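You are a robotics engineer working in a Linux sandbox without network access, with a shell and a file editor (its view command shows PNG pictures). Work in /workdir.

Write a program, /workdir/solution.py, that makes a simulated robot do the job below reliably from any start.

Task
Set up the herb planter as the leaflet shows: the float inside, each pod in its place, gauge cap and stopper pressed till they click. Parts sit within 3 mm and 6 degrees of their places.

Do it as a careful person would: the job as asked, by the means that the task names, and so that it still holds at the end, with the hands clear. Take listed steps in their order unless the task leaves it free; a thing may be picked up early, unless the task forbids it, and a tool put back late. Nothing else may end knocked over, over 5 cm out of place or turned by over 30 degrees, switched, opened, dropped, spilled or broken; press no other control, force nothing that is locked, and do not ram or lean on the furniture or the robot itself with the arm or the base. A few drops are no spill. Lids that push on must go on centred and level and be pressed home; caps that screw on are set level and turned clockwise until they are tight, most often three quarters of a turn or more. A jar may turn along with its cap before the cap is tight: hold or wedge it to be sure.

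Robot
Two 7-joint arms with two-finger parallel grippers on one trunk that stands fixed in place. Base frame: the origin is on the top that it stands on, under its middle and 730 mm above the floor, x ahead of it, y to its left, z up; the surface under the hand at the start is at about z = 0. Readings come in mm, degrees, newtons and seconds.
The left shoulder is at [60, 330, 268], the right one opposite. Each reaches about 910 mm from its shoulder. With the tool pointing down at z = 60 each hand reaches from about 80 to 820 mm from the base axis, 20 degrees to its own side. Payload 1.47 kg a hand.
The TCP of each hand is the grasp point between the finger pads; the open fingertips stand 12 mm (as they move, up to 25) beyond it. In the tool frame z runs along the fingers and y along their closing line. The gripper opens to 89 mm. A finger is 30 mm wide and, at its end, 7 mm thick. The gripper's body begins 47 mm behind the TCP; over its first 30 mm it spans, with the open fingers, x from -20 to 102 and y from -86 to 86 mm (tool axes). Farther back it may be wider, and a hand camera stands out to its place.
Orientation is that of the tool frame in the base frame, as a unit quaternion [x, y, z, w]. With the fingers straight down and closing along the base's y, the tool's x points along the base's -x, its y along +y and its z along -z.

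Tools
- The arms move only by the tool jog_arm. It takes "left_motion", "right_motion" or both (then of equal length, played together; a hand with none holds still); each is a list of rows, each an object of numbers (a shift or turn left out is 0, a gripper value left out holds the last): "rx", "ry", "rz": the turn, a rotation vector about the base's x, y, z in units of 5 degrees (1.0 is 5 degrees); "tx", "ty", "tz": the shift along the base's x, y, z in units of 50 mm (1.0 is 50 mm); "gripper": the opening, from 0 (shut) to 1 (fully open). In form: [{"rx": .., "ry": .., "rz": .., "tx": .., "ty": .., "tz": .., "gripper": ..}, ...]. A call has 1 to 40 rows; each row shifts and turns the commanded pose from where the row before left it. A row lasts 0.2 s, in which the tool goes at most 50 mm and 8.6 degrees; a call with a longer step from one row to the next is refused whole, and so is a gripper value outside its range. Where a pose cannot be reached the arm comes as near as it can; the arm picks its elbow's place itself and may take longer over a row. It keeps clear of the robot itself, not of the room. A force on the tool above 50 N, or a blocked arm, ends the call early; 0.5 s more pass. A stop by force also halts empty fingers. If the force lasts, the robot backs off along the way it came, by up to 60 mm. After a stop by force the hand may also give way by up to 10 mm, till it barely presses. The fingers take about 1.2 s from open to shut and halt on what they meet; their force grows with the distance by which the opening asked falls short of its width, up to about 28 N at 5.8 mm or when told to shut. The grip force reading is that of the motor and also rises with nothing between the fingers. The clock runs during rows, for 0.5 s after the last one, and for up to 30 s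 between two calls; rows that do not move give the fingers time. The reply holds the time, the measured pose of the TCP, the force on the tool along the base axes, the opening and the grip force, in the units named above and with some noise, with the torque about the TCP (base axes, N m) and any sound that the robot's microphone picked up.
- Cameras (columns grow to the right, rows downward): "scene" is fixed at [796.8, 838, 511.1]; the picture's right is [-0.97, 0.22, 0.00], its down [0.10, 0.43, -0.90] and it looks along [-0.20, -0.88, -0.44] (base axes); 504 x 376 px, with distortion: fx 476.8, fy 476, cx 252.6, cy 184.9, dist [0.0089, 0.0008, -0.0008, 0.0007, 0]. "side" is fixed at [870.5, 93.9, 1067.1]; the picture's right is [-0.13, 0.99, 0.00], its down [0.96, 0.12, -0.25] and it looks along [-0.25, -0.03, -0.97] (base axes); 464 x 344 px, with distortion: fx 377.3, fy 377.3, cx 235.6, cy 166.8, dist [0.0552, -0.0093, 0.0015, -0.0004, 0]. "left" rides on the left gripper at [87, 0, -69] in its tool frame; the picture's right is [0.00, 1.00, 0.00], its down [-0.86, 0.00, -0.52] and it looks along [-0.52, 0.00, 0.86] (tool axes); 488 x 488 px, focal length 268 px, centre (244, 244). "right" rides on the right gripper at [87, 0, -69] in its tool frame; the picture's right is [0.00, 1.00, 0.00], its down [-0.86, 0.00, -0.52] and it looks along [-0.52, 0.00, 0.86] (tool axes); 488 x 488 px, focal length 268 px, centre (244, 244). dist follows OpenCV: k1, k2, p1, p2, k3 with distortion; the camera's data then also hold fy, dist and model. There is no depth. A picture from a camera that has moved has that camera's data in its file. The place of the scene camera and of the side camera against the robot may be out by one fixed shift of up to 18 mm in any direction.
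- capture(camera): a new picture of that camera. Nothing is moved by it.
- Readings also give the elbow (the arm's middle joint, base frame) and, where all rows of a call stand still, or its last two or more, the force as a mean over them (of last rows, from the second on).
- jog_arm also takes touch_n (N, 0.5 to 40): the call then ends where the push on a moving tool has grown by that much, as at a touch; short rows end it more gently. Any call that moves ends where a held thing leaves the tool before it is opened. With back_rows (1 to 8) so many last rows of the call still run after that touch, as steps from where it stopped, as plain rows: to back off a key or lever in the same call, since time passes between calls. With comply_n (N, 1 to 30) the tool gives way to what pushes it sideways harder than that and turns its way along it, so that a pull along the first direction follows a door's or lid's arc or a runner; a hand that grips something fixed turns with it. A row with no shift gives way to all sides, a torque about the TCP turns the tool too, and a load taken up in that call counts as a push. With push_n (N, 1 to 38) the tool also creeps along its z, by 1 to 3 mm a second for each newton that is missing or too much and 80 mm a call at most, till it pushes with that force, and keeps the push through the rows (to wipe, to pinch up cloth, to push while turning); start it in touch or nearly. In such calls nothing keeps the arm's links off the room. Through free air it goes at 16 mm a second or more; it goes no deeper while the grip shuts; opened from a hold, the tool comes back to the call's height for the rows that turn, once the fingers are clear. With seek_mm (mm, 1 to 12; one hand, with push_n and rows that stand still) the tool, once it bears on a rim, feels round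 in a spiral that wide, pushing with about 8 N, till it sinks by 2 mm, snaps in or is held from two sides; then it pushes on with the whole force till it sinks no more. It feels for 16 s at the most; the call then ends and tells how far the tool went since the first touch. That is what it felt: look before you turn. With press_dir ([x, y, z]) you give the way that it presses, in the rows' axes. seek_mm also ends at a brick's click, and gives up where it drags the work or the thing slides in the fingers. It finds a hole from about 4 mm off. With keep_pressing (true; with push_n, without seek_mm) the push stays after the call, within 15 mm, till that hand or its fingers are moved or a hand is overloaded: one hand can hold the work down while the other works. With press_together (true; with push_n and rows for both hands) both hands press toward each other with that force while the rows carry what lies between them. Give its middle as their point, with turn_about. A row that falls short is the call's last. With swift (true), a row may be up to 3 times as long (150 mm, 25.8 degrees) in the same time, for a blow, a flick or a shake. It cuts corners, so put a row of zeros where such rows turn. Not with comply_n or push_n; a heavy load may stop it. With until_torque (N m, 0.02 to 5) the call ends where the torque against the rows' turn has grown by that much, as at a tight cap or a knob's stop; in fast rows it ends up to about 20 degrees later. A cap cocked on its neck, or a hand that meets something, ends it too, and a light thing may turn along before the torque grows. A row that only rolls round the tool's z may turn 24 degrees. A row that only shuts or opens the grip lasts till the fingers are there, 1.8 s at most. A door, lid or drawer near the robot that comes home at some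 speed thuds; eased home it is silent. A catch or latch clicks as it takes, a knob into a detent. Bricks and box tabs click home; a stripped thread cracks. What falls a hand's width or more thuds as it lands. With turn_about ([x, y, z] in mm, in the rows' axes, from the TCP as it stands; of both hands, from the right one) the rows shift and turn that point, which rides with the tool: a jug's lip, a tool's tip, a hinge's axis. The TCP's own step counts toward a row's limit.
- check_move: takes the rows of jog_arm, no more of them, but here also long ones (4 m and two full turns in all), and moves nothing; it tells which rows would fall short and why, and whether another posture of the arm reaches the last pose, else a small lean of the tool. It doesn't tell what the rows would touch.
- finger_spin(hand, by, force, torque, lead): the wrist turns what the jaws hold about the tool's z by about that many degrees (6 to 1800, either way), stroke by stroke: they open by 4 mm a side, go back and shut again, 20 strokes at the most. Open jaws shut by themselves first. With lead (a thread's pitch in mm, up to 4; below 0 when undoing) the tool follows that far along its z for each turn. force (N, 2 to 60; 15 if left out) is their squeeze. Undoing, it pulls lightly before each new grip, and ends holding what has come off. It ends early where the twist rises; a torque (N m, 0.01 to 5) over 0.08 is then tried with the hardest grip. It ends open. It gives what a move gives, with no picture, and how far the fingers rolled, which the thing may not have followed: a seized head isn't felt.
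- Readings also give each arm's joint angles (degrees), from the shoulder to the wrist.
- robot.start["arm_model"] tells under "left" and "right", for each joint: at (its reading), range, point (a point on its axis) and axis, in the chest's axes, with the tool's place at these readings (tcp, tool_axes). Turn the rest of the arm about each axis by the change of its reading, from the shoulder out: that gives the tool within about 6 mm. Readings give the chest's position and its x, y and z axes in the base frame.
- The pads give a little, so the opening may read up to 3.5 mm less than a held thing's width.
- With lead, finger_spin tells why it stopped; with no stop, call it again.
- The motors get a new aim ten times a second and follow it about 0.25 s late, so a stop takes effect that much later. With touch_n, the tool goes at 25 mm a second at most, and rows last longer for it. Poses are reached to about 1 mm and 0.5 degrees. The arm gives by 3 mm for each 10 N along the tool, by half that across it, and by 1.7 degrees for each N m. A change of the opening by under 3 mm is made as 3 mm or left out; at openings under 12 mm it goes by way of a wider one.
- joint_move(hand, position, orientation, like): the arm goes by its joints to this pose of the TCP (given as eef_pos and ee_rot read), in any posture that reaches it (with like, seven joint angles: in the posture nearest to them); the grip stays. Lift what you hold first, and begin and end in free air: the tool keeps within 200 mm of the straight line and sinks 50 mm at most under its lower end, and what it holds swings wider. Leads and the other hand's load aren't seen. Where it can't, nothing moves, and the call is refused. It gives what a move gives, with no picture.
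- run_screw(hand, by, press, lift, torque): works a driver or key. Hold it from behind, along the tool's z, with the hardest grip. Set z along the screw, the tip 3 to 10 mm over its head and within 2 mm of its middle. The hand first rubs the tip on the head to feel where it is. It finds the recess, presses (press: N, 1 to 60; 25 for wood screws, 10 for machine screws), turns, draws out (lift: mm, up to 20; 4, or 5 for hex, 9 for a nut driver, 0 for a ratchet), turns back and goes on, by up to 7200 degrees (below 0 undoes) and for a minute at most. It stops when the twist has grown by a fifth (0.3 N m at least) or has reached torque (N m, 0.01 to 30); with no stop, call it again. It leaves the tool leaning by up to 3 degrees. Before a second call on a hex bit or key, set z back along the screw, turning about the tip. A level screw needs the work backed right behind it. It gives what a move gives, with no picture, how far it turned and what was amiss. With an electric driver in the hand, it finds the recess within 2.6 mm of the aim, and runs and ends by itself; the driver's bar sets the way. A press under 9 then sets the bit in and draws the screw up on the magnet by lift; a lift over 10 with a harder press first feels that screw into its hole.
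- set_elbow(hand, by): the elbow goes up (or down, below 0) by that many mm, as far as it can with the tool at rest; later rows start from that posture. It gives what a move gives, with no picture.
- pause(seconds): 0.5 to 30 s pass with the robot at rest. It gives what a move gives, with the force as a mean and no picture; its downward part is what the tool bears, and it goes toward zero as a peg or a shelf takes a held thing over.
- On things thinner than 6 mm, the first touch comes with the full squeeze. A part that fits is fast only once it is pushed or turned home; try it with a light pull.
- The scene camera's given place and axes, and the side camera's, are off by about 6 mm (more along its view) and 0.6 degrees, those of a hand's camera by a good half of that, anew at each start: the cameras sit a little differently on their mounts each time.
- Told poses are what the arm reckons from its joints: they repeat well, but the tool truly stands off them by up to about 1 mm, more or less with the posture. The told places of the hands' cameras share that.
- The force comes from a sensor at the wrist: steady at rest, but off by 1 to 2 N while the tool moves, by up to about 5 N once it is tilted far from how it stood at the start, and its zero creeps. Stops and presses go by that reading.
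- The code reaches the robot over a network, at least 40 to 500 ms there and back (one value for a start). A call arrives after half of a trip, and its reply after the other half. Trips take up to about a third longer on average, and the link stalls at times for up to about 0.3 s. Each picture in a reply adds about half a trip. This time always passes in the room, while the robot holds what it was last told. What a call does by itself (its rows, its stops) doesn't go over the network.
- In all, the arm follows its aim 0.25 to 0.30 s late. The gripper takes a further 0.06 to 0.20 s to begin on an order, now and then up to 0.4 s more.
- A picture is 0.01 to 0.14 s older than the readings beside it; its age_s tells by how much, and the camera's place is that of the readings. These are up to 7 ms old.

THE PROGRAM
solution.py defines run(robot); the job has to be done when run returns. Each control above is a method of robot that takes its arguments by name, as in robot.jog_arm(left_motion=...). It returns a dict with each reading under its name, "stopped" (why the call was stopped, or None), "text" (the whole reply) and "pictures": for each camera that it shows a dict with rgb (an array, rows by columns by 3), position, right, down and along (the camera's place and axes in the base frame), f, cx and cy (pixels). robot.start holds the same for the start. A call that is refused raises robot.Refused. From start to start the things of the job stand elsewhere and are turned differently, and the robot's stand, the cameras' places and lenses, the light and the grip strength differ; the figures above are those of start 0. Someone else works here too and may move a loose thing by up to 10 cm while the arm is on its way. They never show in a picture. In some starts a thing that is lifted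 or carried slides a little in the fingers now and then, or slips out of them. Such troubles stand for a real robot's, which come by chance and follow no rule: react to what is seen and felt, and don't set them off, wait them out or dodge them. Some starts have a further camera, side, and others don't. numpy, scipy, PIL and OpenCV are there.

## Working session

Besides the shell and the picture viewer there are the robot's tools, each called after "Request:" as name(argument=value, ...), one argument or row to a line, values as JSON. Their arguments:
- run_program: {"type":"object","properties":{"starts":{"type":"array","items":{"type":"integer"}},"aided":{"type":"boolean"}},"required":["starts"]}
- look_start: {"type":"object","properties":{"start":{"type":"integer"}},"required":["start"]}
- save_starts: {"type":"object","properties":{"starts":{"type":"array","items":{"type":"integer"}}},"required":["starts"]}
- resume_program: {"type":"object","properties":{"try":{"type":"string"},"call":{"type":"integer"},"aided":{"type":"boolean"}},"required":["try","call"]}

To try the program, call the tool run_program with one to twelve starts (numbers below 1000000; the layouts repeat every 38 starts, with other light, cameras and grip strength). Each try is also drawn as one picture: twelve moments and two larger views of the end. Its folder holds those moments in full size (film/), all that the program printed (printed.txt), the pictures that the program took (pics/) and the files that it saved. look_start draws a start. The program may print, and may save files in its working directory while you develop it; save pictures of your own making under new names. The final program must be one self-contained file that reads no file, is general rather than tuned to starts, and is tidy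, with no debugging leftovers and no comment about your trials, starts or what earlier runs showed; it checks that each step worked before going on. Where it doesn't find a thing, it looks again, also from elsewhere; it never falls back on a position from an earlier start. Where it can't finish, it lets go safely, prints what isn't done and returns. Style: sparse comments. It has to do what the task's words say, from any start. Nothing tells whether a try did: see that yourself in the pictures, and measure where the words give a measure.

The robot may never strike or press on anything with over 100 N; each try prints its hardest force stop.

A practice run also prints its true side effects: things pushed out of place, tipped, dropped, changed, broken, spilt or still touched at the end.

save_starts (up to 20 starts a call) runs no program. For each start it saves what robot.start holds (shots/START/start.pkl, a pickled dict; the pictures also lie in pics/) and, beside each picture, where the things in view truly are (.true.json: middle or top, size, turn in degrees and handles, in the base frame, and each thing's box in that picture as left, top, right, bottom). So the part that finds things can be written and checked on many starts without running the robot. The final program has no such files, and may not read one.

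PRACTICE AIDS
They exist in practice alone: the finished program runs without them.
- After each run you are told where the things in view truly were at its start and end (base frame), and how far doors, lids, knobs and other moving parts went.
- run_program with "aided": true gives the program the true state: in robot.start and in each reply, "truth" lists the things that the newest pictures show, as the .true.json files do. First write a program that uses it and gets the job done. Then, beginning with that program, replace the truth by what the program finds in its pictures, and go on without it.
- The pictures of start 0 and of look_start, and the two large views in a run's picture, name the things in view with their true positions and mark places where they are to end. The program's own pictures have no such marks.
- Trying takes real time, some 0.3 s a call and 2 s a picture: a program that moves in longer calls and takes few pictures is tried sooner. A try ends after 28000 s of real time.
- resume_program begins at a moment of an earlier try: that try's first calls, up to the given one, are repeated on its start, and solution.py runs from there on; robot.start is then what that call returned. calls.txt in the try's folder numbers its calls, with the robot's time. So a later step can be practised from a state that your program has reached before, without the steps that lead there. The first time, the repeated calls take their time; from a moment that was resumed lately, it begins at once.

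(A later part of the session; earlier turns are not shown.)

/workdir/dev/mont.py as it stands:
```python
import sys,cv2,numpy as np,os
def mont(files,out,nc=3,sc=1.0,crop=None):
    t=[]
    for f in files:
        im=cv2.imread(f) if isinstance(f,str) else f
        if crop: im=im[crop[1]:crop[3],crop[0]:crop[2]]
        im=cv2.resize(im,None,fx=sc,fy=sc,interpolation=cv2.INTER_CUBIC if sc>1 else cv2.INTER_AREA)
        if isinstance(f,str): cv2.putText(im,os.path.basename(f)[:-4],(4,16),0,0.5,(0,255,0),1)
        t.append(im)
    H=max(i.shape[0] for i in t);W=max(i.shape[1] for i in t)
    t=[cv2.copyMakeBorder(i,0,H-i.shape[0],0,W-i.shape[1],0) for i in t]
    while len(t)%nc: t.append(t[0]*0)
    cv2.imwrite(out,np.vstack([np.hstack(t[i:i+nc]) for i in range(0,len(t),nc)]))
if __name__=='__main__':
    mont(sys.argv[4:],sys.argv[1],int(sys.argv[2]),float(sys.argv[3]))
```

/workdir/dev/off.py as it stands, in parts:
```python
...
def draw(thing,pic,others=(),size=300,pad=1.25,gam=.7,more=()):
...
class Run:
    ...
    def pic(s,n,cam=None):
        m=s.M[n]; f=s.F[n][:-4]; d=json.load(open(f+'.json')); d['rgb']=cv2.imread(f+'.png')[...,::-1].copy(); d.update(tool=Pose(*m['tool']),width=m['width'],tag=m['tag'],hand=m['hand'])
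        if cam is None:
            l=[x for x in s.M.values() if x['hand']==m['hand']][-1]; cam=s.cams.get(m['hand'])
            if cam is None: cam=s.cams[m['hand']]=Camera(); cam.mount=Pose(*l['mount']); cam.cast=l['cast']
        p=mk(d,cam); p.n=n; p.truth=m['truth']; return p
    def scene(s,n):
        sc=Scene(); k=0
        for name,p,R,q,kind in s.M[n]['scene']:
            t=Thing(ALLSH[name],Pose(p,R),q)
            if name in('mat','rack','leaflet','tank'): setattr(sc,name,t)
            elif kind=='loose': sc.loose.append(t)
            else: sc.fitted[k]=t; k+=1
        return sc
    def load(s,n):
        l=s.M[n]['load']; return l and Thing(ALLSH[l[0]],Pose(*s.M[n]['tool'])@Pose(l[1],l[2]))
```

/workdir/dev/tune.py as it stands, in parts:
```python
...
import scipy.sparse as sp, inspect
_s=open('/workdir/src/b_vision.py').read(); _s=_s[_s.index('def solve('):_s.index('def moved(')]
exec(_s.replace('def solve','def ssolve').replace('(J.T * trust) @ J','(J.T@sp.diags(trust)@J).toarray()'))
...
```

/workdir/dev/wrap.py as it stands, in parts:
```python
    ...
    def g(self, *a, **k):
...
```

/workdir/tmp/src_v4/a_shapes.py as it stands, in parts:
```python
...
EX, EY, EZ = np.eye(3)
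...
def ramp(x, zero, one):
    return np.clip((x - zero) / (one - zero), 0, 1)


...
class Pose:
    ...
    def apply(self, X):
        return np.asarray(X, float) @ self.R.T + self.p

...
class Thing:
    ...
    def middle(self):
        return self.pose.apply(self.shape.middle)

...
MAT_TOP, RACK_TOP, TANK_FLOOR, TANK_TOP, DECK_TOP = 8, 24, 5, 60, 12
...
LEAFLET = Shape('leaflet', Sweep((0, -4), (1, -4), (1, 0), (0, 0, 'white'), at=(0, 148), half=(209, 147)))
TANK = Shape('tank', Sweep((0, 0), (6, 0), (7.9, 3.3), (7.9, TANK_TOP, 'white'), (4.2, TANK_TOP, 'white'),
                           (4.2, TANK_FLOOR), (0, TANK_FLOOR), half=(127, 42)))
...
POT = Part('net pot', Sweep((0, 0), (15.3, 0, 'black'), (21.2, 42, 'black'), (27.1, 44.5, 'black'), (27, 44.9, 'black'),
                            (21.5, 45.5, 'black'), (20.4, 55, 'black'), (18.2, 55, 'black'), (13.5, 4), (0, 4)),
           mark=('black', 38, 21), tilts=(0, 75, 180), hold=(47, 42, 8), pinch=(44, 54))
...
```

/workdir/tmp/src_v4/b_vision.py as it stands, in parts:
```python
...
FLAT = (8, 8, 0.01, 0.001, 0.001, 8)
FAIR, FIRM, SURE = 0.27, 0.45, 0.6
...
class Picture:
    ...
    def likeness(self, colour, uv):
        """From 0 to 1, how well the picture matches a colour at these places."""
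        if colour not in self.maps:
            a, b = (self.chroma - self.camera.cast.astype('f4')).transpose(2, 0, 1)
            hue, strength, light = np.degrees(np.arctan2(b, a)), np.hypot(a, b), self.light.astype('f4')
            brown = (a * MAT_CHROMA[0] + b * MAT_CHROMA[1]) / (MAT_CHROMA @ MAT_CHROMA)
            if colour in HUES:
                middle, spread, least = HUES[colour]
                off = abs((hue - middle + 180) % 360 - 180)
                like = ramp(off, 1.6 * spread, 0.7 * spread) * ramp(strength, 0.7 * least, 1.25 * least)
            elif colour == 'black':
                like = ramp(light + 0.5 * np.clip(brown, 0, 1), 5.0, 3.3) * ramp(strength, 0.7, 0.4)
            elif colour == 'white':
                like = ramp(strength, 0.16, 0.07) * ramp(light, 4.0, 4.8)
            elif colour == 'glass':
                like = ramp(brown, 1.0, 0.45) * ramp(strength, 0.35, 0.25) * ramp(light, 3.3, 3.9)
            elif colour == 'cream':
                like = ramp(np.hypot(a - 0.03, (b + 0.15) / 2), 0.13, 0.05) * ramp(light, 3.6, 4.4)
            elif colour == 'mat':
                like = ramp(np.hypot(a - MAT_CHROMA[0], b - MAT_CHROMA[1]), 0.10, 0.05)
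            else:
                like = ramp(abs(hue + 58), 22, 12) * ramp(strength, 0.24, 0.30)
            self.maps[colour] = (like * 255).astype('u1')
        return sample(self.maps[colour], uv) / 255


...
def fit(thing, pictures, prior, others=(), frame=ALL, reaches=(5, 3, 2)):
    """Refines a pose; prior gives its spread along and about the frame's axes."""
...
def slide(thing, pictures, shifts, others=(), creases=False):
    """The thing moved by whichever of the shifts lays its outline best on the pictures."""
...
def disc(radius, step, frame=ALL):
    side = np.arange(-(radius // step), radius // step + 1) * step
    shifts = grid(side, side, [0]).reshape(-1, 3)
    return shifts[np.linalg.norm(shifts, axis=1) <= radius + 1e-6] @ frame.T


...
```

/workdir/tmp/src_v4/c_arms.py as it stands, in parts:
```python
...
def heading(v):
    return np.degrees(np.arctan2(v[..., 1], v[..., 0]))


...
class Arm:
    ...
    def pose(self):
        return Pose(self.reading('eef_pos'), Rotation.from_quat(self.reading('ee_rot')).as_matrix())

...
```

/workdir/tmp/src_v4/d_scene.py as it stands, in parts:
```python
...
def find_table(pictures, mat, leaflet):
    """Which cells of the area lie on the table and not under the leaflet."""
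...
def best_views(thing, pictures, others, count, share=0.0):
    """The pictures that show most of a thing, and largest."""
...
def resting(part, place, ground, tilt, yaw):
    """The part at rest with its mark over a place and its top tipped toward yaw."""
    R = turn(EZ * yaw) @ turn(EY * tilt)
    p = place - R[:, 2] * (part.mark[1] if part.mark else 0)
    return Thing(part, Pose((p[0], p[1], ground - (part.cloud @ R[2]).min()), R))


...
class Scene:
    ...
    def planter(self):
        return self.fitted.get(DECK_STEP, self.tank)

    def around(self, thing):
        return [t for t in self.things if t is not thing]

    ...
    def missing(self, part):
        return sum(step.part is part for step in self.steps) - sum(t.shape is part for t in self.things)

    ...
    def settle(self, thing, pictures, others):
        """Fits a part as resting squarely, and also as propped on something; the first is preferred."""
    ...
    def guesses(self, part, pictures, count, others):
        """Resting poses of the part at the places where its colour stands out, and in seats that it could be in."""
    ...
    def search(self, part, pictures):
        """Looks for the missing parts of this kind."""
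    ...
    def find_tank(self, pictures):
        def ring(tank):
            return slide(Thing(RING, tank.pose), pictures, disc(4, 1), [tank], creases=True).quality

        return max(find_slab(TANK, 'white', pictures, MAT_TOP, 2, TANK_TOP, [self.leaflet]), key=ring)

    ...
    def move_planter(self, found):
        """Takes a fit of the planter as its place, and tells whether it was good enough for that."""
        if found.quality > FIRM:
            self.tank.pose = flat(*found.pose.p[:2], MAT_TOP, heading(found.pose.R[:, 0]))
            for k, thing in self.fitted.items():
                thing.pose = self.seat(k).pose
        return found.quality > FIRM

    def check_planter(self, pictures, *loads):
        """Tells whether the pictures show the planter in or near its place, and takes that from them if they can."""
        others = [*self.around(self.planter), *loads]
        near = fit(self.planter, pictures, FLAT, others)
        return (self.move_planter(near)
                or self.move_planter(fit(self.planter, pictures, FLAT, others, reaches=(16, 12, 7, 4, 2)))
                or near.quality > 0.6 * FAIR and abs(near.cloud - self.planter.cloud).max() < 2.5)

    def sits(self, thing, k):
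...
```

View /workdir/tmp/a.png

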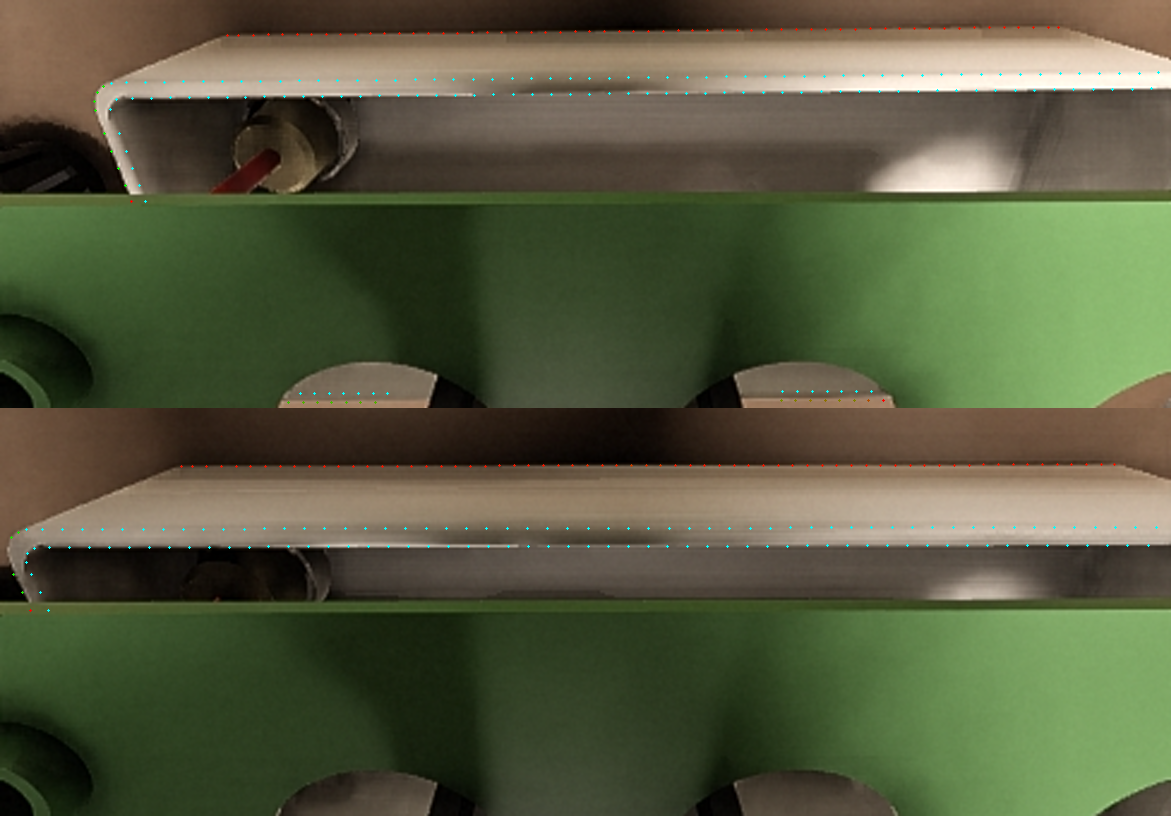

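```bash
cd /workdir && cat > tmp/q2.py <<'E'
exec(open('dev/off.py').read())
out=[];out2=[]
for d in sorted(glob.glob('runs/018_*')+glob.glob('runs/022_*')):
    r=Run(os.path.basename(d)); ns=[n for n,m in r.M.items() if m['load'] and m['load'][0]=='deck' and m['tag']=='set_in'][:2]
    sc=r.scene(ns[0]); q=[]
    for k in (1,2):
        P=[r.pic(n) for n in ns[:k]]; O=[*sc.around(sc.tank),*[r.load(n) for n in ns[:k]]]
        a=fit(sc.tank,P,FLAT,O); b=fit(sc.tank,P,FLAT,O,reaches=(16,12,7,4,2)); q.append('%.2f/%.1f %.2f/%.1f'%(a.quality,abs(a.cloud-sc.tank.cloud).max(),b.quality,abs(b.cloud-sc.tank.cloud).max()))
    P=[r.pic(n) for n in list(r.M)[:12]]; f=sc.find_tank(P); P=[r.pic(n) for n in list(r.M)[12:22]]; g=fit(sc.tank,P,FLAT,sc.around(sc.tank))
    print(d[-3:],*q,'| find %.2f/%.1f calib %.2f/%.1f'%(f.quality,abs(f.cloud-sc.tank.cloud).max(),g.quality,abs(g.cloud-sc.tank.cloud).max()),sep='  ')
E
python tmp/q2.py > tmp/o1.txt; python - <<'E'
def rep(f,old,new):
    s=open(f).read(); assert s.count(old)==1,(f,old,s.count(old)); open(f,'w').write(s.replace(old,new))
rep('src/a_shapes.py',"(7.9, TANK_TOP, 'white'), (4.2, TANK_TOP, 'white'),","(7.9, TANK_TOP, 'pale'), (4.2, TANK_TOP, 'pale'),")
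rep('src/b_vision.py',"""            elif colour == 'glass':
""","""            elif colour == 'pale':
                like = ramp(strength, 0.32, 0.05) * ramp(light, 3.8, 5.2)
            elif colour == 'glass':
""")
rep('src/d_scene.py','''        return (self.move_planter(near)
                or self.move_planter(fit(self.planter, pictures, FLAT, others, reaches=(16, 12, 7, 4, 2)))
                or near.quality > 0.6 * FAIR and abs(near.cloud - self.planter.cloud).max() < 2.5)
''','''        if self.move_planter(near):
            return True
        far = fit(self.planter, pictures, FLAT, others, reaches=(16, 12, 7, 4, 2))
        moves = [abs(found.cloud - self.planter.cloud).max() for found in (near, far)]
        return moves[1] > 6 and self.move_planter(far) or moves[0] < 2.5 and near.quality > FAIR / 2
''')
E
python tmp/q2.py > tmp/o2.txt; paste -d'\n' tmp/o1.txt tmp/o2.txt
```

```text
114  0.84/0.3 0.84/0.3  0.91/0.3 0.91/0.3  | find 0.85/0.6 calib 0.89/0.7
114  0.84/0.3 0.85/0.3  0.91/0.3 0.91/0.3  | find 0.85/0.6 calib 0.89/0.7
115  0.80/0.3 0.80/0.3  0.84/0.2 0.84/0.2  | find 0.74/1.2 calib 0.71/0.8
115  0.81/0.3 0.81/0.3  0.85/0.2 0.85/0.2  | find 0.75/1.2 calib 0.71/0.8
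116  0.85/0.8 0.85/0.8  0.91/0.7 0.91/0.7  | find 0.85/0.6 calib 0.91/0.7
116  0.85/0.8 0.85/0.8  0.91/0.7 0.91/0.7  | find 0.86/0.6 calib 0.92/0.7
119  0.86/0.8 0.86/0.8  0.90/0.6 0.90/0.6  | find 0.85/0.7 calib 0.90/0.6
119  0.86/0.8 0.86/0.8  0.90/0.6 0.90/0.6  | find 0.85/0.7 calib 0.90/0.6
121  0.34/0.6 0.34/0.6  0.29/0.6 0.29/0.6  | find 0.81/0.3 calib 0.86/0.2
121  0.71/0.6 0.70/0.6  0.70/0.6 0.70/0.6  | find 0.83/0.3 calib 0.87/0.3
122  0.88/1.2 0.88/1.2  0.92/1.1 0.92/1.1  | find 0.86/1.3 calib 0.92/1.1
122  0.87/1.2 0.87/1.2  0.92/1.1 0.92/1.1  | find 0.86/1.3 calib 0.92/1.1
130  0.29/1.3 0.31/3.8  0.37/1.2 0.37/1.2  | find 0.82/0.9 calib 0.93/1.0
130  0.57/1.3 0.57/1.3  0.70/1.2 0.70/1.2  | find 0.83/0.9 calib 0.93/1.0
150  0.27/0.3 0.34/4.5  0.34/0.2 0.34/0.2  | find 0.84/0.5 calib 0.89/0.4
150  0.55/0.3 0.55/0.3  0.68/0.2 0.68/0.2  | find 0.85/0.5 calib 0.89/0.4
107  0.86/0.2 0.85/0.2  0.90/0.1 0.90/0.1  | find 0.75/0.4 calib 0.76/0.5
107  0.86/0.2 0.86/0.2  0.91/0.1 0.91/0.1  | find 0.76/0.4 calib 0.76/0.5
108  0.86/0.4 0.87/0.4  0.89/0.5 0.89/0.5  | find 0.74/1.5 calib 0.72/1.3
108  0.86/0.4 0.87/0.4  0.89/0.5 0.89/0.5  | find 0.74/1.5 calib 0.72/1.2
109  0.82/0.5 0.82/0.5  0.84/0.5 0.85/0.5  | find 0.70/1.5 calib 0.70/0.7
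109  0.83/0.5 0.84/0.5  0.86/0.5 0.86/0.5  | find 0.70/1.5 calib 0.70/0.7
110  0.82/0.2 0.82/0.2  0.81/0.2 0.81/0.2  | find 0.83/0.4 calib 0.91/0.4
110  0.86/0.2 0.86/0.2  0.90/0.2 0.91/0.2  | find 0.84/0.4 calib 0.91/0.4
111  0.77/0.5 0.77/0.5  0.86/0.4 0.86/0.4  | find 0.87/0.6 calib 0.94/0.4
111  0.79/0.5 0.79/0.5  0.87/0.4 0.87/0.4  | find 0.87/0.6 calib 0.94/0.4
112  0.23/0.4 0.44/4.1  0.15/0.3 0.50/4.1  | find 0.77/1.2 calib 0.79/0.9
112  0.49/0.4 0.49/0.4  0.57/0.3 0.57/0.3  | find 0.78/1.2 calib 0.79/0.9
```

```bash
cd /workdir && awk '$1>=223 && $1<=238' runs/022_start111/trace.txt | grep -v "^       " | cut -c1-140; cat > tmp/q3.py <<'E'
exec(open('dev/off.py').read())
I=[]
r=Run('022_start111'); ns=[n for n,m in r.M.items() if m['tag']=='survey' and 517<n<775]
for j in range(len(ns)//12):
    N=ns[12*j:12*j+12]; P=[r.pic(n) for n in N]; sc=r.scene(N[-1]); sc.table=find_table(P,sc.mat,sc.leaflet); sc.loose=[t for t in sc.loose if t.shape is not POT]
    T=[x for n in N for x in r.M[n]['truth'] if 'net pot' in x['name'] and x['centre'][2]<45]; T={tuple(x['centre']):x['tilt'] for x in T}; sc.search(POT,P)
    print(N[0],T,[(t.middle.round(),round(t.tilt),round(t.quality,2)) for t in sc.loose if t.shape is POT])
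    for c in list(T)[:1]:
        g=resting(POT,np.array(c),8,75,0); V=best_views(g,P,sc.things,3); I+=[draw(g,p,size=200,pad=2) for p in V]
mont(I,'tmp/a.png',6)
E
python tmp/q3.py | sed 's/np.float64//g; s/array//g'
```

```text
 223     GONE deck@[ 598.5 -248.5   18. ] t0 q0.02 err[-36.5 -61.5  -0. ]
 223     planter q0.85 d [ 0.  -0.1 -0. ] 0.08 err[-0.2  0.  -0.
 223 stock 
 223 == step 1 deck t=388 real 502 cpu 132
 227 take deck@[ 635.5 -185.9   18. ] t0 q0.85 err[ 0.5  1.1 -0. ] right lean 8->8 twist -13->-41 gap 20 
 238     jog_arm {} [ 632.3 -202.7   50.9] F [ 0.4  0.3 -0.3] w6.3 stopped in row 5 (right hand): the held thing left the tool 
 238 SETBACK the right arm stopped: stopped in row 5 (right hand): the held thing left the tool; the commanded pose is now the measured one
 238 recover
532 {(497.0, -332.0, 30.0): 75, (471.0, -230.0, 36.0): 0, (559.0, -35.0, 36.0): 0} [(([ 471., -230.,   35.]), 0, (0.65)), (([559., -35.,  35.]), 0, (0.48))]
620 {(497.0, -332.0, 30.0): 75} [(([ 496., -329.,   30.]), 75, (0.29))]
663 {(497.0, -332.0, 30.0): 75} [(([ 497., -332.,   30.]), 75, (0.69))]
715 {(499.0, -314.0, 30.0): 75} [(([302., 511.,  27.]), 91, (0.34))]
747 {(499.0, -314.0, 30.0): 75} [(([ 499., -309.,   39.]), 168, (0.39))]
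```

```bash
cd /workdir && cat > tmp/q3.py <<'E'
exec(open('dev/off.py').read())
I=[]
r=Run('022_start111'); ns=[n for n,m in r.M.items() if m['tag']=='survey' and 517<n<775]
for n in r.M:
    if 230<n<238 and r.M[n]['load']: I.append(cv2.resize(r.pic(n).rgb[200:440,124:364,::-1],(200,200)))
for j in (0,1,3,4):
    N=ns[12*j:12*j+12]; P=[r.pic(n) for n in N]; sc=r.scene(N[-1]); sc.table=find_table(P,sc.mat,sc.leaflet); sc.loose=[t for t in sc.loose if t.shape is not POT]
    c=np.array([x['centre'] for n in N for x in r.M[n]['truth'] if 'net pot' in x['name'] and x['tilt']>45][0]); O=sc.things; print(N[0],c)
    for G in sc.guesses(POT,P,sc.missing(POT)+4,O):
        if np.linalg.norm(G[0].middle-c)<60 and len(G)>1:
            V=best_views(G[0],P,O,4); R=sorted([slide(g,V[:3],disc(10,1.5),O) for g in G],key=lambda t:-t.quality)
            print('   mark',G[0].pose.apply(EZ*38).round(),[(round(heading(t.pose.axis)),round(t.quality,2),round(sc.settle(t,V,O).quality,2)) for t in R[:5]])
            R=sorted([slide(g,V[:3],disc(21,1.5),O) for g in G],key=lambda t:-t.quality); f=sc.settle(R[0],V,O); print('      wide',round(heading(f.pose.axis)),round(R[0].quality,2),round(f.quality,2),f.pose.apply(EZ*38).round())
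            if len(I)<7: I+=[draw(f,p,size=200,pad=2) for p in V[:3]]
mont(I,'tmp/a.png',7)
E
python tmp/q3.py | sed 's/np.float64//g; s/array//g'
```

```text
532 [ 497. -332.   30.]
   mark [ 496. -342.   32.] [(-80, (0.3), (0.26)), (-60, (0.29), (0.26)), (-100, (0.24), (0.2)), (-140, (0.23), (0.19)), (180, (0.23), (0.19))]
      wide 73 0.44 0.74 [ 500. -322.   32.]
620 [ 497. -332.   30.]
   mark [ 496. -342.   32.] [(-80, (0.29), (0.26)), (-60, (0.29), (0.29)), (-100, (0.28), (0.22)), (-140, (0.24), (0.2)), (-120, (0.24), (0.17))]
      wide 73 0.51 0.73 [ 500. -322.   32.]
715 [ 499. -314.   30.]
   mark [ 496. -324.   32.] [(-20, (0.26), (0.19)), (-80, (0.25), (0.24)), (-120, (0.24), (0.21)), (-40, (0.24), (0.23)), (-60, (0.24), (0.23))]
      wide 78 0.72 0.71 [ 501. -304.   32.]
747 [ 499. -314.   30.]
   mark [ 499. -324.   32.] [(-40, (0.27), (0.27)), (-60, (0.26), (0.25)), (-140, (0.25), (0.2)), (-120, (0.25), (0.22)), (-80, (0.25), (0.26))]
      wide 78 0.75 0.73 [ 501. -304.   32.]
```

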